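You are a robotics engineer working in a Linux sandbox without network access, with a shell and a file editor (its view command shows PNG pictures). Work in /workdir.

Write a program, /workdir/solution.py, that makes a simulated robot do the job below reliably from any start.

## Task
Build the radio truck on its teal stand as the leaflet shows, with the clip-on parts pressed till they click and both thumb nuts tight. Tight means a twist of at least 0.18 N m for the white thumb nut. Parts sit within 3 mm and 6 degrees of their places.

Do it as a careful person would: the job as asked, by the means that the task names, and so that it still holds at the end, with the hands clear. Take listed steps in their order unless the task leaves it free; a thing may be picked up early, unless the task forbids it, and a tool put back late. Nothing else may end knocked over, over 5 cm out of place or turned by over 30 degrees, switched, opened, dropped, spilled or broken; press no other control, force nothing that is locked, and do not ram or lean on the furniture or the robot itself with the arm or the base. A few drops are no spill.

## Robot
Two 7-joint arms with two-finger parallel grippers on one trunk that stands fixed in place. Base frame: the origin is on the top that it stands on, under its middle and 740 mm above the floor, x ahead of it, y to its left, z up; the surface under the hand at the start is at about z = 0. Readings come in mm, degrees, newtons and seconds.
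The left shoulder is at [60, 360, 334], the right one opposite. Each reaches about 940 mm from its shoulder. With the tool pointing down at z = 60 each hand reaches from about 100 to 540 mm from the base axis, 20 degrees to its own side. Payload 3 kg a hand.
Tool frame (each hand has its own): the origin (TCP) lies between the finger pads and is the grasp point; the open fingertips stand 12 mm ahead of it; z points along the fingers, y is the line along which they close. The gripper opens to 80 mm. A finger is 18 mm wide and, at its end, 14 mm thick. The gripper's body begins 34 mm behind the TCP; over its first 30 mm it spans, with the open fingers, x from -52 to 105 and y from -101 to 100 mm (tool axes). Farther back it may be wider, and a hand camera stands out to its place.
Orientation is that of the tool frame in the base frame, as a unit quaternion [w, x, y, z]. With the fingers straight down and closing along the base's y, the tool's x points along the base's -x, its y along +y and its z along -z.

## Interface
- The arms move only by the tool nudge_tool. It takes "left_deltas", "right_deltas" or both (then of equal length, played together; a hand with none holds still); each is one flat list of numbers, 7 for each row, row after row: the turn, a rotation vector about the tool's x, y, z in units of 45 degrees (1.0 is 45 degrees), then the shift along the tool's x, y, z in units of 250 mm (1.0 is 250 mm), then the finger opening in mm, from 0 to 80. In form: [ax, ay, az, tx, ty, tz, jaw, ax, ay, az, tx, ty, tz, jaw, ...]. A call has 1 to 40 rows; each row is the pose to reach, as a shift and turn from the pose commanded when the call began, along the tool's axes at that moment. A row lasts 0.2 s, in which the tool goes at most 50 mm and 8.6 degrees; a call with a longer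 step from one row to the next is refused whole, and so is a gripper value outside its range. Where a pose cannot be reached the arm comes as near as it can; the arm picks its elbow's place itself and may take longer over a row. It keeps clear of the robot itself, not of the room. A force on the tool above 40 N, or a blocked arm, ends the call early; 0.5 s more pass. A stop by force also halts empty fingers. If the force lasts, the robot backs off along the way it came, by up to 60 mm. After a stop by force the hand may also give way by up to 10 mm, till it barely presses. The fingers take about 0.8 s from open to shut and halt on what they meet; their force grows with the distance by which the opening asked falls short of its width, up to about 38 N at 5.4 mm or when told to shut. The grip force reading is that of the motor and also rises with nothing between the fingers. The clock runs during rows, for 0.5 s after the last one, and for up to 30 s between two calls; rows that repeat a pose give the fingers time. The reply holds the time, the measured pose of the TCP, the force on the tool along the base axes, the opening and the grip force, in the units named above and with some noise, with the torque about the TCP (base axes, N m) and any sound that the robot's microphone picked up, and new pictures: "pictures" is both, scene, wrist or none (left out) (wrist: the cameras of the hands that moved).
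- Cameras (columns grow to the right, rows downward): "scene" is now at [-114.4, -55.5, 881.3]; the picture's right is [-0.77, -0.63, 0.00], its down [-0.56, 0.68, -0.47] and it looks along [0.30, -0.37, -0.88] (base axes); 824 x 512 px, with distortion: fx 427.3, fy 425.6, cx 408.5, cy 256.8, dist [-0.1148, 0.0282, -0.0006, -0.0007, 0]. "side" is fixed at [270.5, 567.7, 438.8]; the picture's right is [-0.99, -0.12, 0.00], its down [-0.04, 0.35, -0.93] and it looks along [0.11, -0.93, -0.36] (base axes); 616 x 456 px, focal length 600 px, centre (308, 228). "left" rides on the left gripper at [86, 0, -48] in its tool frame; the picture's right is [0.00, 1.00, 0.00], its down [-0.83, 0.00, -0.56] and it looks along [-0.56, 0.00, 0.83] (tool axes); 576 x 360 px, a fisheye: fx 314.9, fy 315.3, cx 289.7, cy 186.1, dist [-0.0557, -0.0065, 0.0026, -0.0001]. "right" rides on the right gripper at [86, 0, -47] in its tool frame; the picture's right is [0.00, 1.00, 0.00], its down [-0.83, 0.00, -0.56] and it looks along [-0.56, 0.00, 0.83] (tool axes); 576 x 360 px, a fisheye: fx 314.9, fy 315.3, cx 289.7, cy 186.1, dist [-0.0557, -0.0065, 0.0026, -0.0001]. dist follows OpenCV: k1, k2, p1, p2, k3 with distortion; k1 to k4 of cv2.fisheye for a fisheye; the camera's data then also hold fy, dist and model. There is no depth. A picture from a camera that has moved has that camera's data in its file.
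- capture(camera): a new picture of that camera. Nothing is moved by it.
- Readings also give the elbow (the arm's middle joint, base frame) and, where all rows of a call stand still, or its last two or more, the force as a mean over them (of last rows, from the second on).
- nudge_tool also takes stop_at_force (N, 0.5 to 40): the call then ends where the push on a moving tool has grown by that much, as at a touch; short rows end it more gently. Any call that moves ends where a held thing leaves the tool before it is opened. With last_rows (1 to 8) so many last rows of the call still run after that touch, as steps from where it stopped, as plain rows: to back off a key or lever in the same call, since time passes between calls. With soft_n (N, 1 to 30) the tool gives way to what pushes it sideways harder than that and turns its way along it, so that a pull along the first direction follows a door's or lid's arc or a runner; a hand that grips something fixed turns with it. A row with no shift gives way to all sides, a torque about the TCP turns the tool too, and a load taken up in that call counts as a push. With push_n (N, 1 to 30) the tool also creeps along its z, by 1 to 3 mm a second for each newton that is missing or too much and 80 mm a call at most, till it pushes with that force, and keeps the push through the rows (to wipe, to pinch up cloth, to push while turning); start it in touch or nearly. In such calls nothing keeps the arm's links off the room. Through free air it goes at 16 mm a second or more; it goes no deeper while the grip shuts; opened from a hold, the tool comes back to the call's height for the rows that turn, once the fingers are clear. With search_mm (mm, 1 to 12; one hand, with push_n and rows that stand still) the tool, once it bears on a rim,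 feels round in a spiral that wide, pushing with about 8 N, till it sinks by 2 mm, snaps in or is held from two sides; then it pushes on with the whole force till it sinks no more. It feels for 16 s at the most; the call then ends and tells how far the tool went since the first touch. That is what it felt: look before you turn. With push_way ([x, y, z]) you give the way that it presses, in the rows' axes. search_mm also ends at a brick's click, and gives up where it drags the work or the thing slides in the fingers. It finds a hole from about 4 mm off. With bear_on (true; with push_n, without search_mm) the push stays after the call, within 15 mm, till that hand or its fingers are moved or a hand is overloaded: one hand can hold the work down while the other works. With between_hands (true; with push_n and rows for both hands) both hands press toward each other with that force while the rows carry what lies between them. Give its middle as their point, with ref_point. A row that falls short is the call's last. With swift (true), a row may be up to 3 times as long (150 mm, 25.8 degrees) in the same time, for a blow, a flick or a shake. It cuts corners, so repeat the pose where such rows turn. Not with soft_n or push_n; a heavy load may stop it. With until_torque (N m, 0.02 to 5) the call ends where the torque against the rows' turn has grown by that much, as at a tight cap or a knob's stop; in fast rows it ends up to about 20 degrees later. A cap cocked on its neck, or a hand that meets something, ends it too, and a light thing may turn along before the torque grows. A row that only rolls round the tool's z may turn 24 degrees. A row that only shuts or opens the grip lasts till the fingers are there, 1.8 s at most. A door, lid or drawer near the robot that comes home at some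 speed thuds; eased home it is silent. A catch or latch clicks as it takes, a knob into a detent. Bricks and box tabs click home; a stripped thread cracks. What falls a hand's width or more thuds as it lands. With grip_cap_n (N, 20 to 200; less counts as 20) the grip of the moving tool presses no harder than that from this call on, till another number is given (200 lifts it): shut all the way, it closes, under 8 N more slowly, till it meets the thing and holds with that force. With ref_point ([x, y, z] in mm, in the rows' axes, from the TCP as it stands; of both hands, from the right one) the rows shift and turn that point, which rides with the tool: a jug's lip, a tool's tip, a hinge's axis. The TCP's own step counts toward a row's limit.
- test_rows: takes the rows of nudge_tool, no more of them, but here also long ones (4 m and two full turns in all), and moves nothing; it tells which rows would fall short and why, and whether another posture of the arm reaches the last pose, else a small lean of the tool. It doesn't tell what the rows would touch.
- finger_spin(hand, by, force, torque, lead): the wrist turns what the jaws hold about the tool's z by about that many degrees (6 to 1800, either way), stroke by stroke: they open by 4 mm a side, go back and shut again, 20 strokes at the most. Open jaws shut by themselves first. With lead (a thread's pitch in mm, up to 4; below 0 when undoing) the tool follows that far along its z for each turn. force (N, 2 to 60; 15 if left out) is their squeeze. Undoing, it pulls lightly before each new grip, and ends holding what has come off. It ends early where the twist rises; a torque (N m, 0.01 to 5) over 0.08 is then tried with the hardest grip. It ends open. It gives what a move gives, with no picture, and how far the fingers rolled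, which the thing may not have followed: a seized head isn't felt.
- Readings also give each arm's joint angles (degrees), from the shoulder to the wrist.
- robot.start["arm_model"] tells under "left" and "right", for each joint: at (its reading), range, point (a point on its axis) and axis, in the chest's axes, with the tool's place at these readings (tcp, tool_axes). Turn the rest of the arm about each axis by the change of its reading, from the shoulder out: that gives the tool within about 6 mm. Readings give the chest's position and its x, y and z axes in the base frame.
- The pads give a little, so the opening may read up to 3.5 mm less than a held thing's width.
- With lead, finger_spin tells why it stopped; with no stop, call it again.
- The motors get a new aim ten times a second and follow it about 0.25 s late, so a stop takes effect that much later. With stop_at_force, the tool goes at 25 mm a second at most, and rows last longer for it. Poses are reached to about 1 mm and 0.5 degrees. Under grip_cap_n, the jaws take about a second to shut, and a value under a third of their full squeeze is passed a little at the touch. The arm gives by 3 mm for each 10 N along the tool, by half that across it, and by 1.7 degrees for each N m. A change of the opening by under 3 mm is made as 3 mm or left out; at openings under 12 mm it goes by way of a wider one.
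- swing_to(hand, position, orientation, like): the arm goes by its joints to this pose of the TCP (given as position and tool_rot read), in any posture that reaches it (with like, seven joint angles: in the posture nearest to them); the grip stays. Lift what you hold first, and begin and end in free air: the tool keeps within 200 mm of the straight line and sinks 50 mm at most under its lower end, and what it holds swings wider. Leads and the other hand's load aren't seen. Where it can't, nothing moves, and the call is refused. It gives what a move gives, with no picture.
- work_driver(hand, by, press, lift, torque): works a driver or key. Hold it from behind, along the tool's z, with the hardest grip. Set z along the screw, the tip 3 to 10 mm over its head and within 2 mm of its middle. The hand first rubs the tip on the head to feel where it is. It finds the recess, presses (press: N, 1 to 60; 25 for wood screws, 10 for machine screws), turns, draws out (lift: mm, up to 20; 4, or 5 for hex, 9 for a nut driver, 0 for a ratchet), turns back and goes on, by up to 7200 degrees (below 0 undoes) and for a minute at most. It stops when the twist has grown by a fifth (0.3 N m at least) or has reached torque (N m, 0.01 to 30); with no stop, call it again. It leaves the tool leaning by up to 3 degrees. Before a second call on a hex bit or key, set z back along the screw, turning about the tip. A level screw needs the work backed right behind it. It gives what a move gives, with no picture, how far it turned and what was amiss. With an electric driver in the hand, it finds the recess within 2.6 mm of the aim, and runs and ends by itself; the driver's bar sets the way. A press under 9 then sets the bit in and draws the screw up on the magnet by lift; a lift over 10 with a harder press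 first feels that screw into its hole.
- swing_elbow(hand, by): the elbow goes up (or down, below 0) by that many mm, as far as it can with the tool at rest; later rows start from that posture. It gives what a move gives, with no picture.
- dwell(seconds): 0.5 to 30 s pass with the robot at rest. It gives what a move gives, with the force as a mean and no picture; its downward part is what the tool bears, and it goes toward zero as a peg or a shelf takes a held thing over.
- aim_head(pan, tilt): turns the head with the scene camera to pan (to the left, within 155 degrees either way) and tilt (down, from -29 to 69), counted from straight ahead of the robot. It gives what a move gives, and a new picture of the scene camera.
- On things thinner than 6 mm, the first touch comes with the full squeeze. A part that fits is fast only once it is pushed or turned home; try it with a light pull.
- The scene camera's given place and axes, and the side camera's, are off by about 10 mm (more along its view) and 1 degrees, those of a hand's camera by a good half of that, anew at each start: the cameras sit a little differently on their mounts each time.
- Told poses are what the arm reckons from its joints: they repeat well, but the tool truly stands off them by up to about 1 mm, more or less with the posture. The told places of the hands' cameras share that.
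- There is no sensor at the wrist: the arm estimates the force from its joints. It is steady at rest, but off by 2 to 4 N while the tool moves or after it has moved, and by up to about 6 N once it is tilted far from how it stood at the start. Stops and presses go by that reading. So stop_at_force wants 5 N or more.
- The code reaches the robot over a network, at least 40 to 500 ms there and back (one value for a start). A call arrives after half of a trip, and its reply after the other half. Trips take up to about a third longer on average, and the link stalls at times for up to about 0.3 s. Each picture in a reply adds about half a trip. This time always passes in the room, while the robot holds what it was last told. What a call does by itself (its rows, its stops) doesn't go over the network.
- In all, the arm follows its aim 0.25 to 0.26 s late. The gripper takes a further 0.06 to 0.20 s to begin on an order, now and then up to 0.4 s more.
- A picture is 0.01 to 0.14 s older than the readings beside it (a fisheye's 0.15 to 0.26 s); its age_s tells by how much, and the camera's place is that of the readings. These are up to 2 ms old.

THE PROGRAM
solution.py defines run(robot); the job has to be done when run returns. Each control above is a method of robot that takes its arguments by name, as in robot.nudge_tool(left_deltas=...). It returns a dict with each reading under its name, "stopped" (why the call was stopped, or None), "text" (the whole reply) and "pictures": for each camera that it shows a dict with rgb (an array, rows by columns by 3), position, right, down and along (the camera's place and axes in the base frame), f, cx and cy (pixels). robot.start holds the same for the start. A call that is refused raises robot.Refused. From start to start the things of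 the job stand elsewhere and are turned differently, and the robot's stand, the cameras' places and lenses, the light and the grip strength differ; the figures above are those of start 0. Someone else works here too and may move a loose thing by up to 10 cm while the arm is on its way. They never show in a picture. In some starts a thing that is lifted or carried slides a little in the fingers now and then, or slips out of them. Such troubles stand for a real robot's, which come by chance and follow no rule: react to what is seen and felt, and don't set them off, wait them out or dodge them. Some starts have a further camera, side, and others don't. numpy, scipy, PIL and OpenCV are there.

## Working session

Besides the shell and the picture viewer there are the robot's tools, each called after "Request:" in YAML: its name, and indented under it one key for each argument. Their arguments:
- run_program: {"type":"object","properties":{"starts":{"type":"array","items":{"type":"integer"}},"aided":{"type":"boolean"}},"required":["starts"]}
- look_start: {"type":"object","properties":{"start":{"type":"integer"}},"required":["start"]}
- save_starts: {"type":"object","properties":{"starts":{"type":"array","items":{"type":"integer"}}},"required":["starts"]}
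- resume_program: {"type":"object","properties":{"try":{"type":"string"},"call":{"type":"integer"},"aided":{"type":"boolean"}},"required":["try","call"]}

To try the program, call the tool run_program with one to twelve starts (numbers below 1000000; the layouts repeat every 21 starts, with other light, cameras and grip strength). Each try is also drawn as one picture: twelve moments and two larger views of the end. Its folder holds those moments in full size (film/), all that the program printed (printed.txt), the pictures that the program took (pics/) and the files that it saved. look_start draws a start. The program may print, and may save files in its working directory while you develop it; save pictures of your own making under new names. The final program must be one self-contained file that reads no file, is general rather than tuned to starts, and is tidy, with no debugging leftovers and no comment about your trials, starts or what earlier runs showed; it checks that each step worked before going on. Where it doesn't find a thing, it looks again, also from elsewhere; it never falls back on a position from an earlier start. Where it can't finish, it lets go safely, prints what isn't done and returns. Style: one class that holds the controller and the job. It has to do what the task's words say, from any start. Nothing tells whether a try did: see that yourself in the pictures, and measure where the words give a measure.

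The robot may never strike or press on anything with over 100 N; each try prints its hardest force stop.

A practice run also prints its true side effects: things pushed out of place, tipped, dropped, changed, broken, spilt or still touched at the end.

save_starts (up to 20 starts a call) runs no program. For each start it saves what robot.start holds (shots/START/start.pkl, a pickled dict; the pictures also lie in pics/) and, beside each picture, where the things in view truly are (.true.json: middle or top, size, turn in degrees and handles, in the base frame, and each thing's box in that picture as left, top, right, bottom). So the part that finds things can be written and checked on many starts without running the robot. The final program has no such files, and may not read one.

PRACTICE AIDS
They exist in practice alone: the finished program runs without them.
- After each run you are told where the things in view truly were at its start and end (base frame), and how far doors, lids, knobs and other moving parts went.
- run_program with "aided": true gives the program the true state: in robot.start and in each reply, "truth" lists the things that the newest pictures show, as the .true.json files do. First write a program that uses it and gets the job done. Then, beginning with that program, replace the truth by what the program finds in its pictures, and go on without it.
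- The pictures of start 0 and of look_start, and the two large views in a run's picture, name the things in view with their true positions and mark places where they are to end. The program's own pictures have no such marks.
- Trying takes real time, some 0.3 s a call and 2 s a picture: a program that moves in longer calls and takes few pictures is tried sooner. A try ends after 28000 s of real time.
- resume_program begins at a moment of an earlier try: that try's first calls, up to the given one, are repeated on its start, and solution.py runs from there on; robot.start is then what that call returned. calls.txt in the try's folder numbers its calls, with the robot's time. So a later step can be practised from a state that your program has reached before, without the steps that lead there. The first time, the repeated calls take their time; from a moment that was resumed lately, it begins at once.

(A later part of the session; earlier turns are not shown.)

```bash
cd /workdir; cat src/55_find.py src/60_plan.py
```

```text
    # ------------------------------------------------------------ keeping track of the parts

    def open_table(self, chart, border):
        points = np.dstack([chart.grid, np.full(chart.seen.shape, 5)])
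        free = depths(self.easel, points.reshape(-1, 3)).min(1).reshape(chart.seen.shape) > 0
        return free & (points[..., 1] > self.wall - 10) & (points[..., 1] < border)

    def doubt(self, kind, frame, earlier):
        """How much speaks against a find: it reaches into the leaflet, has been looked for there in vain, or the earlier
        pictures show it there already although no such part lay there."""
        shape = self.kit[kind]
        middle = apply(frame, shape.middle)
        if (depths(self.easel, apply(frame, shape.skin[::3])).min(1) < -4).mean() > 0.15:
            return 1
        if any(each == kind and norm(apply(place, shape.middle) - middle) < 4
               and min(apart(place, turned)[1] for turned in frame @ shape.symmetries) < 15 for each, place in self.phantoms):
            return 0.5
        if any(each is shape and norm(apply(place, shape.middle) - middle) < 25 for each, place in self.first_places):
            return 0
        return max(0, support(best_views(earlier, middle, 4), shape, frame, self.first_places)[0] - 0.12) * 2

    def assign(self, chart, views, border, tumbled, earlier=()):
        """Gives the lost parts the places at which the chart shows them."""
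        kinds, allowed = [part.kind for part in self.parts if part.state == "lost"], self.open_table(chart, border)
        for kind, frame, merit in find_parts(chart, views, self.kit, kinds, self.things(), allowed, tumbled,
                                             lambda kind, frame: self.doubt(kind, frame, earlier)):
            part = next(part for part in self.parts if part.kind == kind and part.state == "lost")
            if tumbled or merit < 0.8:
                self.note("found", kind, merit, apply(frame, part.shape.middle), frame[2, :3])
            part.frame, part.state = frame, "loose"
            part.views = best_views(views, apply(frame, part.shape.middle), 5)

    def take_stock(self):
        """Finds the wall, the leaflets and the parts."""
        views = self.look_round()
        x, y = self.stand.frame[:2, 3]
        chart = make_map(views, (-30, y - 620), (x + 340, y + 470))
        self.set_room(find_wall(chart, y - 450) or self.wall, find_easels(chart, x + 150) or [(x + 170, -1500, 1500)], self.border)
        for step, (kind, carrier, place) in enumerate(STEPS):
            carrier = next(part for part in self.parts + [self.stand] if part.kind == carrier)
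            self.parts.append(Record(kind=kind, shape=self.kit[kind], carrier=carrier, seat=shift(*place), step=step,
                                     state="lost", home=False, frame=None, tries=0))
        self.assign(chart, views, self.border - 15, False)
        self.first_views, self.first_places = views, self.things()

    def seek(self, part):
        """Looks for a lost part round where it was last seen, then all over the table. Tells whether it was found."""
        if part.frame is not None and part.carrier.state == "fitted" and apart(part.frame, self.seat_frame(part))[0] < 90:
            self.inspect(part, [])
        x, y = self.stand.frame[:2, 3]
        whole = np.array([-30, self.wall - 60]), np.array([x + 340, self.border + 220])
        areas = [(*whole, 340), (*whole, 260)]
        if part.frame is not None:
            middle = apply(part.frame, part.shape.middle)[:2]
            areas.insert(0, (middle - 125 - part.shape.radius, middle + 125 + part.shape.radius, 250))
        for low, high, distance in areas:
            if part.state != "lost":
                break
            cells, views = self.table_cells(low, high), []
            wanted = np.full(len(cells), 3.5)
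            for arm in self.by_reach((low + high) / 2):
                if np.maximum(wanted, 0).sum() > 0.3 * len(cells):
                    views += self.survey(arm, cells, wanted, distance)
            self.review(views)
            self.assign(make_map(views, low, high, self.truck()), views, self.border + 220, True,
                        self.first_views if distance != 260 and part.frame is not None else ())
            self.note("seek", part.kind, len(views), [each.kind for each in self.parts if each.state == "lost"])
        return part.state != "lost"

    def review(self, views):
        """Counts those loose parts as lost that the pictures should show and do not."""
        for part in self.parts:
            near = part.state == "loose" and best_views(views, apply(part.frame, part.shape.middle), 4)
            if near and support(near, part.shape, part.frame, self.things(part))[1] > 60:
                merit = merit_of(near, part.shape, settle(near, part.shape, part.frame, self.things(part)), self.things(part))
                if merit < 0.5:
                    self.note("review", part.kind, merit)
                if merit < 0.28:
                    part.state = "lost"

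    def check_place(self, part, views):
        """Refits a loose part to new pictures. Tells whether it still lies about where it was thought to; else it is lost."""
        others = self.things(part)
        if support(views, part.shape, part.frame, others)[1] < 15:
            return True
        frame = pin_down(views, part.shape, part.frame, others, 6, 0.04)
        merit = merit_of(views, part.shape, frame, others)
        if merit_of(part.views, part.shape, frame, others) > merit_of(part.views, part.shape, part.frame, others) - 0.25:
            views = part.views + views
            frame = pin_down(views, part.shape, frame, others, 1.5, 0.02)
        self.note("place", part.kind, merit, untwist(inv(part.frame) @ frame), len(views))
        if merit < 0.4:
            part.state = "lost"
            self.phantoms.append((part.kind, part.frame))
            return False
        part.frame, part.views = min(frame @ part.shape.symmetries, key=lambda each: apart(each, part.frame)[1]), views
        return True

    def check_grip(self, arm, view):
        """Follows the held part if a new picture shows that it has slid. Tells whether the picture shows it in the hand."""
        part = arm.load
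        if len(part.marks[0]) < 20:
            return True
        slide, score = track(view, part.marks)
        self.note("grip", untwist(slide)[[0, 2, 4]], score, "SLID" * (not np.allclose(slide, np.eye(4))))
        part.grip, part.marks = part.grip @ inv(slide), (apply(slide, part.marks[0]), part.marks[1] @ slide[:3, :3].T)
        return score > 0.1

    def locate(self, part, views):
        """The part's seat as the pictures show it, by its carrier and all that is clipped to that."""
        carrier = part.carrier
        group = [carrier] + [each for each in self.parts if each.home and each.carrier is carrier and each.kind in CLIPPED]
        members = [(each.shape, each.seat if each is not carrier else np.eye(4)) for each in group]
        frame = fit(views, members, carrier.frame, (1.5, 1.5, 0.7, 0.3, 0.3, 0.7), others=self.things(*group))
        self.note("carrier", untwist(inv(carrier.frame) @ frame), support(views, carrier.shape, frame, self.things(carrier)))
        return frame @ part.seat

    def tipped(self, part, seat, view):
        """Whether the picture shows the truck tipped over the stand's edge toward the held part's seat."""
        correction, scores = seat @ inv(self.seat_frame(part)), []
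        view.blockers.append((part.shape, view.tool @ inv(part.grip)))
        angles = np.array([angle for angle in np.arange(-7.5, 8, 0.5) if angle * part.seat[0, 3] >= 0])
        for angle in angles:
            edge = self.stand.frame @ shift(42 * np.sign(angle), 0, 33)
            truck = [(shape, correction @ edge @ turn("y", angle) @ inv(edge) @ frame) for shape, frame in self.truck()]
            scores.append(sum(np.prod(support([view], *member, truck[:index] + truck[index + 1:], 0.4))
                              for index, member in enumerate(truck)))
        self.note("tipped", np.round(scores[::2]).astype(int).tolist())
        return np.max(scores, where=abs(angles) > 1.7, initial=0) > 1.2 * np.max(scores, where=abs(angles) < 1.2, initial=0) + 10

    def inspect(self, part, views):
        """Makes sure that a part is on its seat, from more sides if these pictures leave doubt.

        If it is not, it counts as loose where it is seen, or as lost."""
        others, slack = self.things(part), 8 if part.kind == "nut" else 5.5 if part.kind in CLIPPED else 4
        for closely in (False, True):
            views = self.look_closely(part) if closely else views
            if not views:
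                continue
            seat = self.locate(part, views)
            frame, merit = find_near(views, part.shape, seat, others)
            out = depths(part.shape, apply(inv(seat) @ frame, part.shape.corners)).min(1).max()
            self.note("inspect", part.kind, out, merit, untwist(inv(seat) @ frame))
            if out < slack and merit > (0.3 if closely else 0.4):
                part.frame, part.state = self.seat_frame(part), "fitted"
                part.home = part.home or part.kind not in CLIPPED + ("nut",)
                return
            part.frame, part.state, part.views = frame, "loose" if merit > 0.45 else "lost", views
        part.home = False

    # ------------------------------------------------------------ planning a move

    def approach(self, arm, frames, costs, load=None, neighbour=PARK, slant=np.zeros(2)):
        """The best way down to one of the tool frames: its index, cost, lowest posture and hovering posture; or None."""
        low, high = self.gauge(arm, None, True, neighbour), self.gauge(arm, load, False, neighbour)
        distances = norm((frames[:, :3, 3] - 207 * frames[:, :3, 2])[:, :2] - arm.chain.points[0, :2], axis=1)
        for failed, frame in self.failures:
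            alike = (norm(frames[:, :3, 3] - frame[:3, 3], axis=1) < 25) & ((frames * frame)[:, :3, :3].sum((1, 2)) > 2.8)
            costs = costs + 1.2 * alike * (failed is arm)
        chosen = np.flatnonzero(np.isfinite(costs) & (distances < 850))
        chosen = chosen[np.argsort(costs[chosen] + strain(distances[chosen]))[:24]]
        if len(chosen) == 0:
            return None
        joints, extra = self.postures(arm, frames[chosen], low)
        extra += costs[chosen, None]
        for goal, style in np.argwhere(np.isfinite(extra))[np.argsort(extra[np.isfinite(extra)])[:8]]:
            way = [shift(*rise * slant, rise) @ frames[chosen[goal]] for rise in range(15, 250, 15)]
            line, miss = follow(arm.chain, joints[goal, style], way)
            fine, (room, robot) = np.cumprod((miss < 0.5) & (np.minimum(*low(line)) > 6)), high(line)
            hovers = np.flatnonzero(fine * (room > 12) * (robot > min(5, robot[0] - 2)) * (np.arange(len(line)) > 2))
            if len(hovers):
                hover = line[hovers[(np.minimum(robot, 25) - np.arange(len(line)))[hovers].argmax()]]
                return Record(index=chosen[goal], goal=frames[chosen[goal]], cost=extra[goal, style], slant=slant,
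                              posture=joints[goal, style], hover=hover)
        return None

    def plan(self, part, starts, targets, things, lean=180, arms=None):
        """The cheapest way for an arm to take the part from one of the starts to one of the targets, or None.

        starts and targets are each frames and their costs; at the target the tool leans by at most lean."""
        holds, best = self.holds[part.kind], None
        picks, places = starts[0][:, None] @ holds.frames, targets[0][:, None] @ holds.frames
        extra = np.reshape(targets[1], (-1, 1)) + np.where(-places[..., 2, 2] < np.cos(np.radians(lean)), np.inf, 0)
        bounds = holds.costs + tilt_costs(picks).min(0) + (tilt_costs(places) + extra).min(0)
        middles = [(frames @ np.r_[part.shape.middle, 1])[:, :2] for frames in (starts[0], targets[0])]
        spans = [np.vstack([each - part.shape.radius, each + part.shape.radius]) for each in middles]
        there = make_relief(things, self.fixtures, spans[1])
        cornered = depths(self.mounts, np.c_[middles[0], np.full(len(starts[0]), 90)]).min(1).max() < 70
        for slant in np.array([(0, 0), (0, 0.8), (0, -0.8), (0.8, 0)])[:4 if cornered else 1]:
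            around = make_relief(things, self.fixtures, spans[0], slant)
            for bearing in dict.fromkeys(holds.bearings[np.argsort(bounds)[:np.isfinite(bounds).sum()]]):
                group = np.flatnonzero((holds.bearings == bearing) & np.isfinite(bounds))
                if best and bounds[group].min() + np.min(starts[1]) > best.cost - 0.4:
                    break
                taking, gaps = room_costs(around, picks[:, group], holds.widths[group], TAKING)
                taking += np.reshape(starts[1], (-1, 1))
                possible = np.isfinite(taking.min(0))
                group, taking, gaps = group[possible], taking[:, possible], gaps[:, possible]
                leaving, slacks = room_costs(there, places[:, group], holds.widths[group], LEAVING)
                leaving += extra[:, group]
                costs = holds.costs[group] + taking.min(0) + leaving.min(0)
                chosen = next((i for i in np.argsort(costs) if np.isfinite(costs[i]) and hold_fits(holds, group[i])), None)
                for arm in arms or self.arms if chosen is not None and not (best and costs[chosen] > best.cost - 0.2) else ():
                    index = group[chosen]
                    load = part.shape, inv(holds.frames[index])
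                    pick = self.approach(arm, picks[:, index], taking[:, chosen], load, slant=slant)
                    place = pick and self.approach(arm, places[:, index], leaving[:, chosen], load)
                    if place and not (best and holds.costs[index] + pick.cost + place.cost > best.cost):
                        best = Record(arm=arm, cost=holds.costs[index] + pick.cost + place.cost, pick=pick, place=place,
                                      start=starts[0][pick.index], target=targets[0][place.index],
                                      hold=holds.frames[index], width=holds.widths[index],
                                      gap=gaps[pick.index, chosen], slack=slacks[place.index, chosen])
            if best:
                break
        return best

    def seat_frame(self, part):
        carrier = part.carrier
        return (carrier.frame if carrier.state == "fitted" else self.seat_frame(carrier)) @ part.seat

    def things_then(self, part):
        """What else will stand about when the part's turn comes."""
        waiting = [each for each in self.parts[:part.step] if each.state != "fitted"]
        return self.things(part, *waiting) + [(each.shape, self.seat_frame(each)) for each in waiting]

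    def plan_fitting(self, part, starts=None):
        """The plan that takes the part straight to its seat when its turn comes, from where it lies or from one of the starts."""
        symmetries, seat = part.shape.symmetries, self.seat_frame(part)
        arms = [self.arms[int(seat[1, 3] < self.stand.frame[1, 3])]] if part.kind in OUTBOARD else self.arms
        lean = 2 if part.kind == "nut" else 66 if part.kind in CLIPPED else 26
        return self.plan(part, starts or (part.frame @ symmetries, 0), (seat @ symmetries, 0), self.things_then(part), lean, arms)

    def free_spots(self, part, pose, shunned=None):
        """Frames at which the part could rest in this pose on the best free spots of the table, and their costs."""
        x, y = self.stand.frame[:2, 3]
        things = self.things(part) + [(each.shape, self.seat_frame(each)) for each in self.parts if each.state != "fitted"]
        spots = np.mgrid[130:x + 170:15, max(self.wall + 80, y - 480):self.border - 30:15].reshape(2, -1).T
        relief = make_relief(things, self.fixtures, spots)
        low, tall = (cv2.distanceTransform((relief.widened[0] < height).astype(np.uint8), cv2.DIST_L2, 3) for height in (2, 44))
        turns = spins("z", 12) @ pose
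        points = thinned_points(part.shape.skin, 8) @ turns[:, :3, :3].transpose(0, 2, 1) + turns[:, None, :3, 3]
        cells = (spots[:, None, None] + points[..., :2] - relief.low).astype(int)
        room, high = low[cells[..., 0], cells[..., 1]].min(2), points[..., 2].max() > 44
        costs = np.where(room > 9, 2 * np.maximum(0, 1 - room / (70 if high else 35)) ** 2, np.inf)
        costs += (np.maximum(0, 1 - tall[tuple((spots - relief.low).astype(int).T)] / 125)
                  + norm(spots - part.frame[:2, 3], axis=1) / 1500)[:, None]
        if shunned:
            costs[norm(spots - apply(shunned.frame, shunned.shape.middle)[:2], axis=1) < (140 if high else 80)] = np.inf
        left, right = (strain(norm(spots - arm.chain.points[0, :2], axis=1)) for arm in self.arms)
        free, chosen = costs.min(1), []
        for strains in [left + right, left, left + right, right] * 3:
            if np.isfinite(free.min()):
                chosen.append((free + 2 * strains).argmin())
                free[norm(spots - spots[chosen[-1]], axis=1) < 60] = np.inf
        pairs = [(spot, yaw) for spot in chosen for yaw in range(12) if costs[spot, yaw] < costs[spot].min() + 1]
        return (np.reshape([shift(*spots[spot]) @ turns[yaw] for spot, yaw in pairs], (-1, 4, 4)),
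                np.array([costs[pair] for pair in pairs]))

    def plan_setting(self, part, starts, frames, costs, things):
        """The plan that sets the part down at one of the frames; one that is being turned over may be let go leaning."""
        turned = (starts[0][0] @ part.shape.symmetries)[:, 2, :3] @ frames[0, 2, :3] < 0.8
        leans = [0, -12, 12, -28, 28][:1 if not turned.all() else 5 if part.shape.centre[2] < 10 else 3]
        targets = np.concatenate([frames @ turn("y", lean) for lean in leans])
        targets[:, 2, 3] = -(targets[:, 2, :3] @ part.shape.corners.T).min(1)
        plan = self.plan(part, starts, (targets, np.add.outer(np.abs(leans) / 15, costs).ravel()), things)
        if plan:
            plan.rest = frames[plan.place.index % len(frames)]
        return plan

    def plan_next(self, part, frames, costs):
        """The plan that would follow if the part rested at the best of the frames: to its seat, or else to stand it up."""
        plan = self.plan_fitting(part, (frames, costs))
        if plan or (frames[0] @ part.shape.symmetries)[:, 2, 2].max() > 0.9:
            return plan
        stands, extra = self.free_spots(part, part.shape.templates[0].pose)
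        return len(stands) and self.plan_setting(part, (frames, costs), stands[::2], extra[::2] + 2, self.things_then(part))

    def plan_shift(self, part, shunned=None):
        """A plan that puts the part on a free spot, upright if it can, from where its way is easier; or None.

        Its "after" is the cost of the move that would follow."""
        here, things, found = (part.frame @ part.shape.symmetries, 0), self.things(part), []
        poses = [template.pose for template in part.shape.templates]
        now = max(range(len(poses)), key=lambda index: (here[0][:, 2, :3] @ poses[index][2, :3]).max())
        quarters = [index for index, pose in enumerate(poses) if abs(pose[2, 2]) < 0.3 and poses[now][2, 2] < -0.5]
        for index in dict.fromkeys([now] * int(part.kind in UNSTEADY and poses[now][2, 2] > -0.5) + [0] + quarters + [now]):
            frames, costs = self.free_spots(part, poses[index], shunned)
            for attempt in range(5):
                if len(frames) == 0:
                    break
                after = self.plan_next(part, frames, costs) if index == now and attempt < 4 else None
                chosen = [after.pick.index] if after else np.arange(len(frames))
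                plan = self.plan_setting(part, here, frames[chosen], costs[chosen], things)
                if plan:
                    after = after or self.plan_next(part, plan.rest[None], 0)
                    plan.after = after.cost - costs[chosen][0] * (len(chosen) == 1) if after else 20
                    if after:
                        return plan
                    found.append(plan)
                elif not after:
                    break
                tried = (plan.rest if plan else frames[chosen[0]])[:2, 3]
                rest = norm(frames[:, :2, 3] - tried, axis=1) > 40
                frames, costs = frames[rest], costs[rest]
        return min(found, key=lambda plan: plan.cost, default=None)

    def blocker(self, part):
        """A loose part that leaves the hand too little room at this one, or None."""
        here = part.frame @ part.shape.symmetries, 0
        tree, gaps = cKDTree(apply(part.frame, part.shape.skin)[:, :2]), []
        others = [each for each in self.parts if each.state == "loose" and each is not part]
        for each in others:
            points = apply(each.frame, each.shape.skin)
            gaps.append((tree.query(points[:, :2])[0] / np.where(points[:, 2] > 42, 130, 45)).min())
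        near = [others[index] for index in np.argsort(gaps) if gaps[index] < 1]
        if not self.plan(part, here, (here[0], 0), self.things(part, *near)):
            return None
        return next((each for each in near if self.plan(part, here, (here[0], 0), self.things(part, each))), near[0] if near else None)

    def truck_distance(self, part):
        """How far the part lies from the outline of the finished truck."""
        points = abs(apply(inv(self.stand.frame) @ part.frame, part.shape.skin)[:, :2]) - [128, 54]
        return norm(np.maximum(points, 0), axis=1).min()
```

```bash
cd /workdir; cat src/70_handle.py src/75_seat.py src/80_job.py
```

```text
    # ------------------------------------------------------------ taking and leaving parts

    def take(self, part, plan):
        """Looks at the part again, grips it as planned and lifts it. Tells whether it hangs in the hand."""
        arm, opening = plan.arm, plan.width + 2 * plan.gap
        part.frame = plan.start
        if not self.hover(arm, plan.pick):
            return False
        arm.jaw = opening
        for height, options in ((40, {}), (0, {"stop_at_force": 12})):
            if not self.check_place(part, [self.look(arm)]):
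                return False
            goal = part.frame @ plan.hold
            if max(np.divide(apart(plan.pick.goal, goal), (4, 12))) > 1:
                self.note("replan", apart(plan.pick.goal, goal))
                return False
            if not self.glide(arm, shift(*height * arm.slant, height) @ goal, rest=2, **options):
                return self.shun(arm, plan.pick)
        width = self.set_jaw(arm, 0)
        miss = untwist(inv(goal) @ self.tool(arm))
        self.note("shut", width, plan.width, self.state[arm.name + "_grasp_force"], miss)
        if not -2 < plan.width - width < (24 if part.kind in AXLES else 4):
            self.set_jaw(arm, opening)
            part.views = []
            self.check_place(part, self.look_closely(part))
            return self.shun(arm, plan.pick)
        part.grip, part.width = plan.hold @ twist(miss * [1, 0, 1, 0, 1, 0]), plan.width
        part.state, part.home, arm.load = "held", False, part
        part.marks = imprint(self.look(arm), part.shape, arm.aim @ inv(part.grip))
        self.draw_out(arm)
        self.retreat(arm)
        return True

    def draw_out(self, arm):
        """If the part just gripped lies on the table under the truck, draws it out from there by the shortest way."""
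        part, spot = arm.load, arm.aim[None, :2, 3]
        points = apply(inv(part.grip), thinned_points(part.shape.skin, 4))
        steps = np.array([shift(x, y, 2) for x in range(-72, 73, 6) for y in range(-72, 73, 6)])
        if apply(arm.aim, points)[:, 2].min() < 10:
            spots, finger = np.vstack([spot - part.shape.radius, spot + part.shape.radius]), FINGER + [0, part.width / 2, 0]
            under = headroom(make_relief(self.truck(), self.easel, spots), steps @ arm.aim, points, 3) < -1
            if under[len(steps) // 2]:
                points = np.vstack([points, finger, finger * [1, -1, 1]])
                hemmed = headroom(make_relief(self.things(), self.fixtures, spots), steps @ arm.aim, points, 3) < -1
                step = steps[np.argmin(norm(steps[:, :2, 3], axis=1) + 200 * under + 30 * hemmed)]
                self.note("draw out", step[:2, 3])
                self.glide(arm, shift(z=2) @ arm.aim)
                self.glide(arm, shift(*step[:2, 3]) @ arm.aim, pace=8, stop_at_force=12)

    def let_go(self, arm, slack, state, frame):
        part, arm.load = arm.load, None
        part.frame, part.state, part.views = frame, state, []
        for opening in np.r_[np.arange(self.state[arm.name + "_gripper_width"] + 6, part.width + 1, 4), part.width + 2 * slack]:
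            self.set_jaw(arm, opening)
        self.retreat(arm)

    def set_down(self, arm, goal, slack, frame):
        """Lowers the held part till it bears on the table, at the goal at the latest, and leaves it there."""
        self.glide(arm, shift(*25 * arm.slant, 25) @ goal, stop_at_force=20)
        self.glide(arm, shift(z=-0.5) @ goal, rest=2, stop_at_force=9)
        self.let_go(arm, slack, "loose", frame)

    def put_back(self, plan):
        """Returns the held part to where it was taken from or, if no way leads there, puts it down."""
        arm = plan.arm
        self.note("put back")
        if any(self.hover(arm, plan.pick) for _ in range(3)):
            return self.set_down(arm, plan.pick.goal, plan.gap, plan.start)
        return self.put_down(arm)

    def put_down(self, arm):
        """Leaves the held part on whatever lies under the hand."""
        frame, arm.top = arm.aim @ inv(arm.load.grip), arm.aim[2, 3]
        self.glide(arm, shift(z=-apply(frame, arm.load.shape.corners)[:, 2].min()) @ arm.aim, pace=10, stop_at_force=8)
        self.let_go(arm, 4, "lost", arm.aim @ inv(arm.load.grip))

    def carry(self, plan):
        """Brings the held part over its planned place. If that fails, or the part has slid far, puts it back."""
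        if self.hover(plan.arm, plan.place) and self.check_grip(plan.arm, self.look(plan.arm)):
            distance, angle = apart(plan.arm.load.grip, plan.hold)
            if distance < 8 and angle < 12:
                return True
        self.shun(plan.arm, plan.pick)
        self.put_back(plan)
        return False

    def move(self, part, plan):
        if self.take(part, plan) and self.carry(plan):
            self.set_down(plan.arm, plan.target @ part.grip, plan.slack, plan.rest)

    # ------------------------------------------------------------ pressing

    def plan_touch(self, arm, place, presses, neighbour=PARK, shunned=None):
        """How the arm best rests its fingertips on one of the points given in the place's frame, or None.

        If a point is shunned, the hand leaves room round it for the other one."""
        frames, openings = touch_frames(presses)
        frames = place @ frames
        relief = make_relief(self.things(), self.fixtures, frames[:, :2, 3])
        costs = room_costs(relief, shift(z=3) @ frames, openings, TOUCHING)[0]
        if shunned is not None:
            points = PALM @ frames[:, :3, :3].transpose(0, 2, 1) + frames[:, None, :3, 3]
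            wrists = frames[:, :3, 3] - 207 * frames[:, :3, 2]
            costs += (np.maximum(0, 90 - norm(points[..., :2] - shunned[:2], axis=2).min(1))
                      + np.maximum(0, 175 - norm(wrists[:, :2] - shunned[:2], axis=1)) / 3) / 30
        plan = self.approach(arm, frames, costs, neighbour=neighbour)
        if plan:
            plan.arm, plan.frame, plan.opening = arm, inv(place) @ plan.goal, openings[plan.index]
        return plan

    def far_post(self, part):
        return (-90 * np.sign(part.seat[0, 3]), 0, 65.2), 3, 0

    def plan_steadying(self, part, arm, posture):
        """How the other hand holds the far end of the chassis down while the arm stands in this posture."""
        return self.plan_touch(self.other(arm), part.carrier.frame, [self.far_post(part)], posture)

    def reach_down(self, plan, goal):
        """Brings the hovering hand's fingertips just over the spot that they are to press."""
        self.set_jaw(plan.arm, plan.opening)
        return (self.glide(plan.arm, shift(z=12) @ goal) and self.glide(plan.arm, shift(z=2) @ goal, rest=2, stop_at_force=12)
                or self.shun(plan.arm, plan))

    def steady(self, part, arm):
        """Rests the other hand on the far post if pressing the part would tip the chassis.

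        Gives the (arm, frame) pairs that are to push along with the arm, or None if the other hand can't get there."""
        if part.kind not in OUTBOARD:
            return []
        plan = self.plan_steadying(part, arm, self.joints(arm))
        self.note("steady", plan and plan.cost)
        if plan and self.hover_beside(plan.arm, plan) and self.reach_down(plan, plan.goal):
            return [(plan.arm, plan.goal)]
        return None

    def push(self, hands, force):
        """Pushes each (arm, frame) down with about that force, and eases off."""
        shares = np.r_[np.linspace(0.15, 1, 7), 1, 1]
        self.play([(arm, [shift(*share * give(goal, force)) @ goal for share in shares]) for arm, goal in hands],
                  stop_at_force=min(force + 8, 39))
        self.note("pushed", *[x for arm, goal in hands for x in (self.tool(arm)[:3, 3] - goal[:3, 3], self.force(arm)[2])])
        self.play([(arm, list(between(arm.aim, shift(z=0.5) @ goal, (0.3, 0.6, 1, 1)))) for arm, goal in hands])

    def peck(self, arm, goal, helpers):
        """Lifts the held part off the studs and winds it lightly down toward the goal. Gives how far above that it bears."""
        shares = np.r_[np.arange(1, 15) / 14, 1, 1]
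        heights = np.r_[7, 7, 7, 7, 4.7 - 4.5 * shares]
        circles = np.r_[np.zeros(4), 0.8 * (1 - shares ** 2) * np.exp(16j * shares)]
        frames = [shift(step.real, step.imag, height) @ goal for step, height in zip(circles, heights)]
        frames[:2] = [shift(z=goal[2, 3] + 7 - arm.aim[2, 3]) @ arm.aim] * 2
        along = [(helper, [shift(z=0.35 * (min(height, 5) - 3)) @ rest for height in heights]) for helper, rest in helpers]
        self.play([(arm, frames)] + along, stop_at_force=22)
        return self.tool(arm)[2, 3] - goal[2, 3]

    def clip(self, part, arm, goal, again):
        """Feels for the studs with the held part till it sinks onto them, and presses it on. Tells whether it was pressed.

        The first time, the expected height of the studs is trusted; again, only what is felt."""
        clicks, helpers, top = self.clicks(), self.steady(part, arm), -np.inf if again else STUD
        if helpers is not None or part.kind not in OVERHANGING:
            heights = []
            for place in peck_places():
                height = self.peck(arm, shift(*place) @ goal, helpers or [])
                top = max(top, height)
                heights.append(height)
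                if height < top - 1.4 or self.clicks() > clicks:
                    break
            self.note("pecks", heights, "at", place @ goal[:3, :3], (self.tool(arm)[:3, 3] - goal[:3, 3]) * [1, 1, 0] @ goal[:3, :3])
        if helpers is not None:
            self.push([(arm, shift(*self.tool(arm)[:3, 3] - goal[:3, 3]) @ goal)] + helpers, 30 if again else 24)
        self.park(self.other(arm))
        part.home = self.clicks() > clicks
        return helpers is not None

    def plan_thumbing(self, part):
        plans = []
        for arm in self.arms:
            post = apply(part.carrier.frame, self.far_post(part)[0]) if part.kind in OUTBOARD else None
            plan = self.plan_touch(arm, part.frame, PRESSES[part.kind], shunned=post)
            if plan and post is not None:
                helper = self.plan_steadying(part, arm, plan.posture)
                plan.cost += helper.cost if helper else np.inf
            plans += [plan] if plan and np.isfinite(plan.cost) else []
        return min(plans, key=lambda plan: plan.cost, default=None)

    def thumb(self, part):
        """Presses a part that rests on its seat home with the fingertips; if it does not click, it is to be taken off again."""
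        plan, clicks = self.plan_thumbing(part), self.clicks()
        if plan and self.hover(plan.arm, plan):
            self.note("thumb", part.kind, plan.arm.name, plan.cost, untwist(plan.frame @ inv(DOWN)), plan.opening)
            goal = self.locate(part, [self.look(plan.arm)]) @ plan.frame
            helpers = self.steady(part, plan.arm) if self.reach_down(plan, goal) else None
            for force in (24, 32):
                if helpers is not None and self.clicks() == clicks:
                    self.push([(plan.arm, goal)] + helpers, force)
            self.park(self.other(plan.arm))
            self.retreat(plan.arm)
        part.home = self.clicks() > clicks
        if not part.home:
            part.state = "loose"

    # ------------------------------------------------------------ seating parts

    def preview(self, part, plan):
        """Pictures of the seat taken with the empty hand from where it will bring the part, which would hide it."""
        arm, views = plan.arm, []
        if part.kind in HIDING and self.hover(arm, plan.place):
            arm.jaw = plan.width + 2 * plan.slack
            for height in (60, 30, 15):
                self.glide(arm, shift(z=height + ENTRIES.get(part.kind, 4)) @ plan.place.goal)
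                views.append(self.look(arm))
        return views

    def align(self, arm, heights, views):
        """Brings the held part down over its seat in stages, looking at both. Gives the seat as it was seen, or None."""
        part = arm.load
        for height in heights:
            view = self.look(arm)
            self.check_grip(arm, view)
            view.blockers.append((part.shape, view.tool @ inv(part.grip)))
            views.append(view)
            seat = self.locate(part, views)
            if not self.glide(arm, shift(z=height) @ seat @ part.grip, rest=2, **{"stop_at_force": 10} if height < 20 else {}):
                return None
        return seat

    def sink(self, arm, goal, force=6):
        """Lets the held part gently down to the goal. Gives how far from that it came to rest."""
        self.glide(arm, goal, pace=3, rest=2, stop_at_force=force)
        self.note("sink", self.tool(arm)[:3, 3] - goal[:3, 3], self.force(arm))
        return self.tool(arm)[:3, 3] - goal[:3, 3]

    def lower(self, arm, seat, height):
        """Lets the held part down to this height over its seat, circling if it catches at the entry. Tells whether it got there."""
        part, entry = arm.load, ENTRIES[arm.load.kind]
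        held, first = seat @ part.grip, max(height, entry - 5)
        for radius in (1.5, 2.8, 0):
            x, y, caught = self.sink(arm, shift(z=first) @ held)
            if caught < 1.5 and not (first > 3 and self.tipped(part, seat, self.look(arm))):
                goal = shift(0.7 * x, 0.7 * y, height) @ held
                return first == height or any(self.sink(arm, goal, force)[2] < 1.5 for force in (6, 9))
            if radius:
                level = (entry if caught < 1.5 else first + caught) - 1.3
                self.play([(arm, [shift(z=level) @ step @ held for step in spiral(radius)])], stop_at_force=15)
        return False

    def tighten(self, arm, part, seat):
        """Spins the nut, which is between the fingers on its thread, down till it is tight."""
        arm.load, part.frame, part.state, turns = None, self.seat_frame(part), "fitted", 0
        rise = arm.aim[2, 3] - (seat @ part.grip)[2, 3]
        for torque in (0.25, 0.25, 0.25, 0.25, 0.2):
            reply = self.call("finger_spin", hand=arm.name, by=720, force=20, torque=torque, lead=PITCH)
            arm.aim, arm.jaw = self.tool(arm), self.state[arm.name + "_gripper_width"]
            turns += reply.get("fingers rolled", 0) / 360
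            self.note("spin", turns, untwist(inv(seat) @ arm.aim)[:3])
            if reply["stopped"]:
                part.home = "twist" in reply["stopped"]
                break
            centre = apply(seat, part.grip[:3, 3]) + [0, 0, max(0, rise - turns * PITCH)]
            self.glide(arm, shift(*centre - arm.aim[:3, 3]) @ arm.aim, rest=2)
        self.set_jaw(arm, part.width + 14)
        self.retreat(arm)

    def retighten(self, part):
        """Takes hold of a nut that is on its post but not yet tight, and spins it on."""
        plan = self.plan_fitting(part)
        if plan and self.hover(plan.arm, plan.place):
            seat, part.grip = self.locate(part, [self.look(plan.arm)]), inv(part.frame) @ plan.place.goal
            self.set_jaw(plan.arm, plan.width + 14)
            if self.glide(plan.arm, shift(z=1.5) @ seat @ part.grip, rest=2, stop_at_force=10):
                self.tighten(plan.arm, part, seat)
                self.inspect(part, [self.look(plan.arm)])

    def deliver(self, part, plan, views):
        """Seats the part that hangs over its place, presses or screws it home if it can, and lets go."""
        arm, entry = plan.arm, ENTRIES.get(part.kind, 4)
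        part.grip = part.shape.symmetries[plan.place.index] @ part.grip
        for again in (False, True, True):
            seat = self.align(arm, (entry + 25, entry + 7, entry + 3)[again:], views)
            if seat is None:
                break
            if part.kind in CLIPPED:
                pressed = self.clip(part, arm, seat @ part.grip, again)
                seated = part.home or (part.kind not in OVERHANGING and (again or not pressed))
                if not (pressed or seated):
                    break
            else:
                seated = self.lower(arm, seat, THREAD if part.kind == "nut" else 2 if part.kind in AXLES else 0)
            if seated:
                if part.kind == "nut":
                    self.tighten(arm, part, seat)
                else:
                    self.let_go(arm, plan.slack, "fitted", self.seat_frame(part))
                return (part.home and part.kind in CLIPPED) or self.inspect(part, [self.look(arm)])
            self.glide(arm, shift(z=entry + 12) @ seat @ part.grip, pace=6)
        self.shun(arm, plan.place)
        return self.put_back(plan)

    # ------------------------------------------------------------ the job

    def shift_aside(self, part, better_than=np.inf, shunned=None):
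        """Moves the part to a better spot, or else one that blocks it. Tells whether anything was tried."""
        plan = self.plan_shift(part, shunned)
        if plan is None:
            other = better_than == np.inf and not shunned and self.blocker(part)
            return bool(other) and self.shift_aside(other, shunned=part)
        if plan.after > better_than:
            return False
        self.note("shift", part.kind, plan.arm.name, plan.cost, plan.after, plan.rest[:2, 3])
        self.attempt(self.move, part, plan)
        return True

    def ready(self, part):
        """Shifts parts till this one can go straight to its seat, and gives the plan for that, or None."""
        for _ in range(6):
            if part.state != "loose":
                break
            plan = self.plan_fitting(part)
            if (plan and plan.cost < 2.6) or not self.shift_aside(part, plan.cost - 0.8 if plan else np.inf):
                return plan
        return None

    def clear_site(self):
        """Moves away the parts that the truck would cover or hem in."""
        for part in sorted(self.parts[1:], key=lambda each: each.state == "loose" and -apply(each.frame, each.shape.corners)[:, 2].max()):
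            for _ in range(4):
                if part.state != "loose" or self.truck_distance(part) > 110:
                    break
                plan = self.plan_fitting(part) if self.truck_distance(part) > (70 if part.kind == "aerial" else 12) else None
                if plan and plan.cost < 3:
                    break
                before = part.frame
                if not self.shift_aside(part, plan.cost - 0.8 if plan else np.inf) or apart(before, part.frame)[0] > 30:
                    break

    def choose_twin(self, part):
        """Of two like parts that are still to be fitted, makes the handier one the part."""
        twin = next((each for each in self.parts[part.step + 1:] if each.kind == part.kind), None)
        if twin and twin.state == part.state == "loose":
            costs = []
            for _ in range(2):
                costs.append(sum(plan.cost if plan else 6 for plan in map(self.plan_fitting, (part, twin))))
                if len(costs) == 1 or costs[1] > costs[0]:
                    part.frame, part.views, twin.frame, twin.views = twin.frame, twin.views, part.frame, part.views

    def attempt(self, action, *arguments):
        """Carries an action out, and then looks for the parts that have slipped or gone missing on the way."""
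        known = [part for part in self.parts if part.state != "lost"]
        try:
            action(*arguments)
        except InterruptedError as slip:
            print(slip)
        for part in known:
            if part.state == "lost":
                self.seek(part)

    def advance(self, part):
        """Does what is next for a part that is not yet home."""
        if part.state == "lost":
            return self.seek(part)
        if part.state == "fitted":
            return self.retighten(part) if part.kind == "nut" else self.thumb(part)
        self.choose_twin(part)
        plan = self.ready(part)
        if plan:
            self.note("==", part.kind, plan.arm.name, plan.cost, untwist(plan.hold @ inv(DOWN)).round().astype(int).tolist(),
                      plan.gap, plan.slack, [int(np.degrees(np.arccos(-way.goal[2, 2]))) for way in (plan.pick, plan.place)])
            views, before = self.preview(part, plan), self.parts[:part.step]
            for each in before if part.kind == "body" and views else ():
                if each.kind in AXLES + ("battery",):
                    self.inspect(each, views)
            if all(each.home for each in before) and self.take(part, plan) and self.carry(plan):
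                self.deliver(part, plan, views)
        elif part.state == "loose":
            self.note("no plan", part.kind, part.frame[:3, 3], part.frame[2, :3])
            views = self.look_closely(part)
            self.check_place(part, views)
            self.review(views)

    def assemble(self):
        """Fits the parts in the leaflet's order, till all are home or one has failed too often."""
        for part in iter(lambda: next((each for each in self.parts if not each.home), None), None):
            part.tries += 3 if part.state == "lost" else 1
            if part.tries > 12:
                break
            self.attempt(self.advance, part)

    def prepare(self):
        """Finds the parts and clears the site. Tells whether there is a stand to build on."""
        if not self.find_stand():
            return False
        self.take_stock()
        for part in self.parts:
            if part.state == "lost":
                self.seek(part)
        self.clear_site()
        return True

    def build(self):
        try:
            if self.prepare():
                self.assemble()
        finally:
            self.finish()

    def finish(self):
        """Puts down what is still held, takes the hands clear and says what is not done."""
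        for arm in self.arms:
            if arm.load:
                self.attempt(self.put_down, arm)
            self.park(arm)
        missing = [kind for step, (kind, _, _) in enumerate(STEPS) if step >= len(self.parts) or not self.parts[step].home]
        print("Not fitted: " + ", ".join(missing) if missing else "The truck is built.")


def run(robot):
    TruckBuilder(robot).build()
```

```bash
cd /workdir/dev; cat wrap.py; echo ------; cat full.py; echo ------; cat off.py; echo -----; cat ed.py; echo -----; cat lg.sh; echo ----; cat held.py; echo ----; cat t_all.py; echo; echo ----; cat fake.py
```

```text
"development wrapper: logs calls and pictures"
from sol import *
import pickle,time,traceback,copy,glob
np.set_printoptions(suppress=True,precision=2,linewidth=200)
def strip(v):
    return Record(**{k:x for k,x in vars(v).items() if k not in('smooth','fields')})
def dress(v):
    if v.rgb.ndim<3: v.rgb=cv2.imdecode(v.rgb,1)
    v.smooth=cv2.GaussianBlur(v.rgb.astype(np.float32),(0,0),0.6); v.fields={}; return v
def fmt(x):
    if isinstance(x,(float,np.floating)): return '%.2f'%x
    if isinstance(x,(tuple,list,np.ndarray)): return '['+' '.join(('%.1f'%y if len(x)>2 else fmt(y)) if isinstance(y,(float,np.floating)) else fmt(y) for y in x)+']'
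    return str(x)
class Dev(TruckBuilder):
    quiet=(); loud=False
    def __init__(s,robot):
        s.t0=time.time(); s.n=0; s.trace=[]; s.truth=[]; s.views=[]
        if 'left' not in robot.start.get('pictures',{}) or 'right' not in robot.start['pictures']: robot.start['pictures']=pickle.load(open('/workdir/shots/0/start.pkl','rb'))['pictures']
        super().__init__(robot)
    def note(s,*a):
        if a[0] not in s.quiet: s.log(s.n,*map(fmt,a))
    def log(s,*a):
        if s.loud: print(*a)
        else:
            with open('log.txt','a') as f: print(*a,file=f)
    def call(s,control,**k):
        try: r=super().call(control,**k)
        except InterruptedError:
            s.n+=1; s.log(s.n,'  SLIP',s.state['stopped'],[l for l in s.state['text'].splitlines() if l.startswith('heard')]); raise
        if r['stopped']=='refused': s.log(s.n,'  refused',control,k.get('hand')); return r
        s.n+=1; s.trace.append(control[0] if k.get('pictures','none')=='none' else 'P')
        if r.get('truth'): s.truth=r['truth']
        if r['stopped']: s.log(s.n,'  stopped',control[:5],r['stopped'][:95].replace('stopped in row','row').replace('the force on the tool changed by as much as was asked','touch').split(';')[0])
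        for l in r['text'].splitlines():
            if l.startswith('heard'): s.log(s.n,'  ',l)
        return r
    def arrived(s,arm,goal):
        ok=super().arrived(arm,goal)
        if not ok and not s.state['stopped']: s.note('  short',arm.name,s.tool(arm)[:3,3],s.tool(arm)[:3,3]-goal[:3,3],apart(s.tool(arm),goal)[1],s.joints(arm).round().astype(int).tolist(),[l[l.find('('):][:90] for l in s.state['text'].splitlines() if 'short' in l or 'reach' in l][:1])
        return ok
    def set_room(s,*a): s.room=a; super().set_room(*a)
    def look(s,arm):
        v=super().look(arm); v.hand=arm.name; v.n=s.n; w=strip(v); w.truth=s.truth; w.rgb=cv2.imencode('.png',np.ascontiguousarray(v.rgb))[1]
        w.things=[(p.kind,p.frame.copy() if p.state!='held' else s.tool([a for a in s.arms if a.load is p][0])@inv(p.grip),p.state) for p in s.parts+[s.stand] if p.state!='lost']
        with open('views.pkl','ab') as f: pickle.dump(w,f)
        return v
    def save(s):
        parts=[{k:(x if k!='views' else [v.n for v in x]) for k,x in vars(p).items() if k not in('shape','carrier')} for p in s.parts]
        arms=[dict(top=a.top,slant=a.slant,jaw=a.jaw,correction=a.correction,aim=a.aim,camera=a.camera,load=[i for i,p in enumerate(s.parts) if p is a.load]) for a in s.arms]
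        pickle.dump(dict(n=s.n,parts=parts,arms=arms,stand=s.stand.frame,room=s.room,extra=getattr(s,'extra',None),parents=getattr(s,'parents',[]),failures=[(a.name,g) for a,g in s.failures],first=[v.n for v in s.first_views],places=[([k for k in s.kit if s.kit[k] is h][0],f) for h,f in s.first_places],phantoms=s.phantoms,joints=[s.joints(a) for a in s.arms]),open('state%d.pkl'%s.n,'wb'))
    def load(s,run,n):
        d=pickle.load(open(glob.glob(f'/workdir/runs/{run}*/state{n}.pkl')[0],'rb')); s.n=d['n']; s.set_stand(d['stand']); s.set_room(*(d['room'] if len(d['room'])==3 else (d['room'][0],[(c[:,0].min(),c[:,1].min(),c[:,1].max()) for c in d['room'][2].corners.reshape(-1,8,3)],d['room'][1]))); s.extra=d['extra']; s.parents=d.get('parents',[])+[(run,n)]; s.saved=d
        pool={v.n:v for r,m in s.parents for v in views_of(r) if v.n<=m}; get=lambda v:(v if hasattr(v,'smooth') else dress(v)) if not isinstance(v,int) else get(pool[v])
        s.failures=[(s.arms[a=='right'],g) for a,g in d.get('failures',[])]
        s.first_views=[get(v) for v in d.get('first',[])]; s.first_places=[(s.kit[k],f) for k,f in d.get('places',[])]; s.phantoms=d.get('phantoms',[])
        for p,(kind,carrier,place) in zip(d['parts'],STEPS):
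            q=Record(**{'tries':0,'home':p['state']=='fitted','frame':None,**p}); q.shape=s.kit[kind]; q.carrier=next(x for x in s.parts+[s.stand] if x.kind==carrier); q.seat=shift(*place); q.step=len(s.parts); q.views=[get(v) for v in p.get('views',[])]; s.parts.append(q)
        for a,x in zip(s.arms,d['arms']):
            vars(a).update(x); a.load=s.parts[x['load'][0]] if x['load'] else None
    def advance(s,p):
        s.note('--',p.kind,p.tries,'%.0fs'%(time.time()-s.t0)); return super().advance(p)
    def attempt(s,*a):
        s.save(); return super().attempt(*a)
    def report(s):
        import resource; print('calls',s.n,'%.0f s'%(time.time()-s.t0),'cpu %.0f'%time.process_time(),'MB',resource.getrusage(0).ru_maxrss//1000)
    def part(s,kind,i=0): return [p for p in s.parts if p.kind==kind][i]
    def force(s,arm): return np.array(s.state[arm.name+'_contact_force'],float)
def views_of(run):
    f=glob.glob(f'/workdir/runs/{run}*/views.pkl'); out=[]
    if not f: return out
    f=open(f[0],'rb')
    while True:
        try: x=pickle.load(f)
        except EOFError: return out
        out+=x if isinstance(x,list) else [x]
def runner(body,cls=Dev):
    def run(robot):
        b=cls(robot)
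        try: body(b)
        except Exception: print(traceback.format_exc()[-900:])
        b.report()
    return run
------
import sys,os; sys.path.insert(0,'/workdir/dev')
from wrap import *
run=runner(lambda b: b.build())
------
from wrap import *
from fake import Fake
def offline(run,n,start=None):
    d=glob.glob(f'/workdir/runs/{run}*')[0]; b=Dev(Fake((start if start is not None else int(d.split('start')[-1]))%21)); b.load(run,n); b.loud=True
    for a in b.arms: b.robot.q[a.name]=PARK.copy()
    b.state.update(b.robot.reply()); return b
def why(b,part,targets,around=None,there=None,lean=180,tag=''):
    h=b.holds[part.kind]; starts=part.frame@part.shape.symmetries; picks,places=starts[:,None]@h.frames,targets[:,None]@h.frames
    ex=np.where(-places[...,2,2]<np.cos(np.radians(lean)),np.inf,0)
    bd=h.costs+tilt_costs(picks).min(0)+(tilt_costs(places)+ex).min(0); g=np.flatnonzero(np.isfinite(bd))
    sp=lambda F:np.vstack([F[:,:2,3]-part.shape.radius-30,F[:,:2,3]+part.shape.radius+30])
    A=make_relief(b.things(part) if around is None else around,b.fixtures,sp(starts)); B=make_relief(b.things(part) if there is None else there,b.fixtures,sp(targets))
    g=np.random.default_rng(0).permutation(g)[:max(60,2400//len(picks))]
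    t,_=room_costs(A,picks[:,g],h.widths[g],TAKING); l,_=room_costs(B,places[:,g],h.widths[g],LEAVING); f=np.array([hold_fits(h,i) for i in g])
    ft,fl=np.isfinite(t).any(0)&f,np.isfinite(l).any(0)&f; s=''
    for a in b.arms:
        s+=' %s pick %d place %d'%(a.name,sum(b.approach(a,picks[:,g[i]],t[:,i],(part.shape,inv(h.frames[g[i]])),PARK) is not None for i in np.flatnonzero(ft)[:20]),sum(b.approach(a,places[:,g[i]],l[:,i],(part.shape,inv(h.frames[g[i]])),PARK) is not None for i in np.flatnonzero(fl)[:20]))
    print(tag,part.kind,part.frame[:3,3].round(),'n',len(g),'take',ft.sum(),'leave',fl.sum(),'all',(ft&fl).sum(),s,flush=True)
-----
def sub(path, *pairs):
    path=path if path.startswith('/') else __import__('glob').glob('/workdir/src/%s*'%path)[0]
    s=open(path).read()
    for a,b in pairs:
        assert s.count(a)==1,(path,a,s.count(a)); s=s.replace(a,b)
    open(path,'w').write(s)
-----
#!/bin/bash
# lg.sh RUN_startS from to : log lines without routine ones
awk -v a=${2:-0} -v b=${3:-99999} '$1>=a && $1<=b' /workdir/runs/$1*/log.txt | grep -v "^[0-9]* \(carrier\|tipped\|spin\|sink\|shut\|pushed\|steady\|--\) " | grep -v " grip .* $" | grep -v "heard: snap\|stopped nudge row .*touch\|stopped finge" | awk '!($2=="place" && $(NF-7)+0>0.5)' | awk '!($2=="inspect" && $(NF-7)+0<2.5 && $(NF-6)+0>0.5)' | cut -c1-${W:-150}
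----
import sys
from wrap import *
NAME={'chassis':'truck chassis','motor':'truck motor','battery':'truck battery','receiver':'radio receiver','bumper':'truck bumper','body':'truck body','nut':'white thumb nut','seat':'truck seat','aerial':'truck aerial','exhaust':'exhaust stack','cab':'truck cab','beacon':'roof beacon'}
SH={k:make_shape(SOLIDS[k]) for k in SOLIDS}
def truth_of(v,k,T):
    m=apply(T,SH[k].middle); c=[t for t in v.truth if t['name']==NAME.get(k,k)]
    return min(c,key=lambda t:norm(t['centre']-m)) if c else None
if __name__=='__main__':
  for r in sys.argv[1:]:
    prev=None; cnt=0
    for v in views_of(r):
        h=[(k,T) for k,T,s in v.things if s=='held']
        if not h: prev=v; continue
        k,T=h[0]; t=truth_of(v,k,T)
        if prev is None or t is None: continue
        T0=min([U for kk,U,s in prev.things if kk==k],key=lambda U:norm(U[:3,3]-prev.tool[:3,3])); t0=truth_of(prev,k,T0); cnt+=1
        if t0:
            d=inv(T)[:3,:3]@(t['centre']-apply(T,SH[k].middle))-inv(T0)[:3,:3]@(t0['centre']-apply(T0,SH[k].middle)); tilt=np.degrees(np.arccos(np.clip(T[2,2],-1,1)))
            dt=abs(t['tilt']-tilt) if k not in('geared axle','plain axle','nut','spare wheel') else 0
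            if norm(d)>1.9 or dt>3: print(r[4:],v.n,k,'d(base)',(T[:3,:3]@d).round(1),'tilt',t['tilt'],'vs %.0f'%tilt,'grip',untwist(inv(T)@v.tool@inv(DOWN)).round().astype(int).tolist())
        prev=None
    print(r,cnt,'carries')
----
from t_plan import *
def setup2(n):
    b=setup(n); loose=b.parts; b.parts=[]; rng=np.random.default_rng(n)
    for kind,carrier,place in STEPS:
        c=next(p for p in b.parts+[b.stand] if p.kind==carrier); q=next((q for q in loose if q.kind==kind and q.state=='loose'),None)
        p=Record(kind=kind,shape=b.kit[kind],carrier=c,seat=shift(*place),state='lost',step=len(b.parts))
        if q: q.state='x'; p.frame,p.state=q.frame,'loose'
        b.parts.append(p)
    for p in b.parts:
        while p.state=='lost':
            T=shift(rng.uniform(100,b.stand.frame[0,3]+150),b.stand.frame[1,3]+rng.uniform(-380,300))@turn('z',rng.uniform(0,360)); P=apply(T,p.shape.skin[::10])
            if min(cdist(P[:,:2],apply(f,s.skin[::10])[:,:2]).min() for s,f in b.things())>25 and depths(b.mounts,P).min()>40: p.frame,p.state=T,'loose'
    return b
def sim(n,stop=None):
    b=setup2(n); out=[]; t0=time.time()
    def move(p,pl): out.append('>%s:%s%.1f/%.1f'%(p.kind[:4],pl.arm.name[0],pl.cost,pl.after)); p.frame=pl.rest
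    b.move=move; b.clear_site(); out.append('(%.0fs)'%(time.time()-t0))
    for p in b.parts:
        if p.kind==stop: return b,p
        t=time.time(); pl=b.ready(p)
        if not pl or pl.cost>2.6 or time.time()-t>25: out.append('%s=%s'%(p.kind[:5].upper(),'%s%.1f'%(pl.arm.name[0],pl.cost) if pl else 'XX')+('(%.0fs)'%(time.time()-t) if time.time()-t>25 else ''))
        if not pl: pickle.dump([(q.frame,q.state) for q in b.parts],open(f'/tmp/fail{n}_{[q is p for q in b.parts].index(True)}.pkl','wb'))
        p.frame,p.state=b.seat_frame(p),'fitted'
    print(n,b.stand.frame[:2,3],'%.0fs'%(time.time()-t0),' '.join(out),flush=True)
if __name__=='__main__':
  for n in map(int,sys.argv[1:]): sim(n)

----
"kinematic stand-in for the robot, for checking the planners offline"
from sol import *
import pickle
np.set_printoptions(suppress=True,precision=2,linewidth=200)
class Fake:
    class Refused(Exception): pass
    def __init__(s,n):
        s.start=pickle.load(open(f'/workdir/shots/{n}/start.pkl','rb')); s.ch={h:make_chain(s.start,h) for h in('left','right')}
        s.q={h:np.array(s.start[h+'_joint angles'],float) for h in s.ch}; s.w={h:80. for h in s.ch}; s.log=[]
    def reply(s):
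        r={'stopped':None,'text':'','pictures':s.start['pictures']}
        for h in s.ch:
            T=tool_of(s.ch[h],s.q[h])[0]; r[h+'_position']=T[:3,3]; r[h+'_tool_rot']=np.roll(Rotation.from_matrix(T[:3,:3]).as_quat(),1); r[h+'_joint angles']=s.q[h]; r[h+'_gripper_width']=s.w[h]; r[h+'_contact_force']=[0,0,0]
        return r
    def swing_to(s,hand,position,orientation,like): s.q[hand]=np.array(like); s.log.append('S'); return s.reply()
    def nudge_tool(s,**k):
        for h in s.ch:
            if h+'_deltas' in k:
                rows=np.reshape(k[h+'_deltas'],(-1,7)); T=tool_of(s.ch[h],s.q[h])[0]
                s.q[h]=follow(s.ch[h],s.q[h],[T@twist(np.r_[r[3:6]*250,r[:3]*45]) for r in rows])[0][-1]; s.w[h]=rows[-1,6]
        s.log.append('P' if k['pictures']!='none' else 'n'); return s.reply()
```

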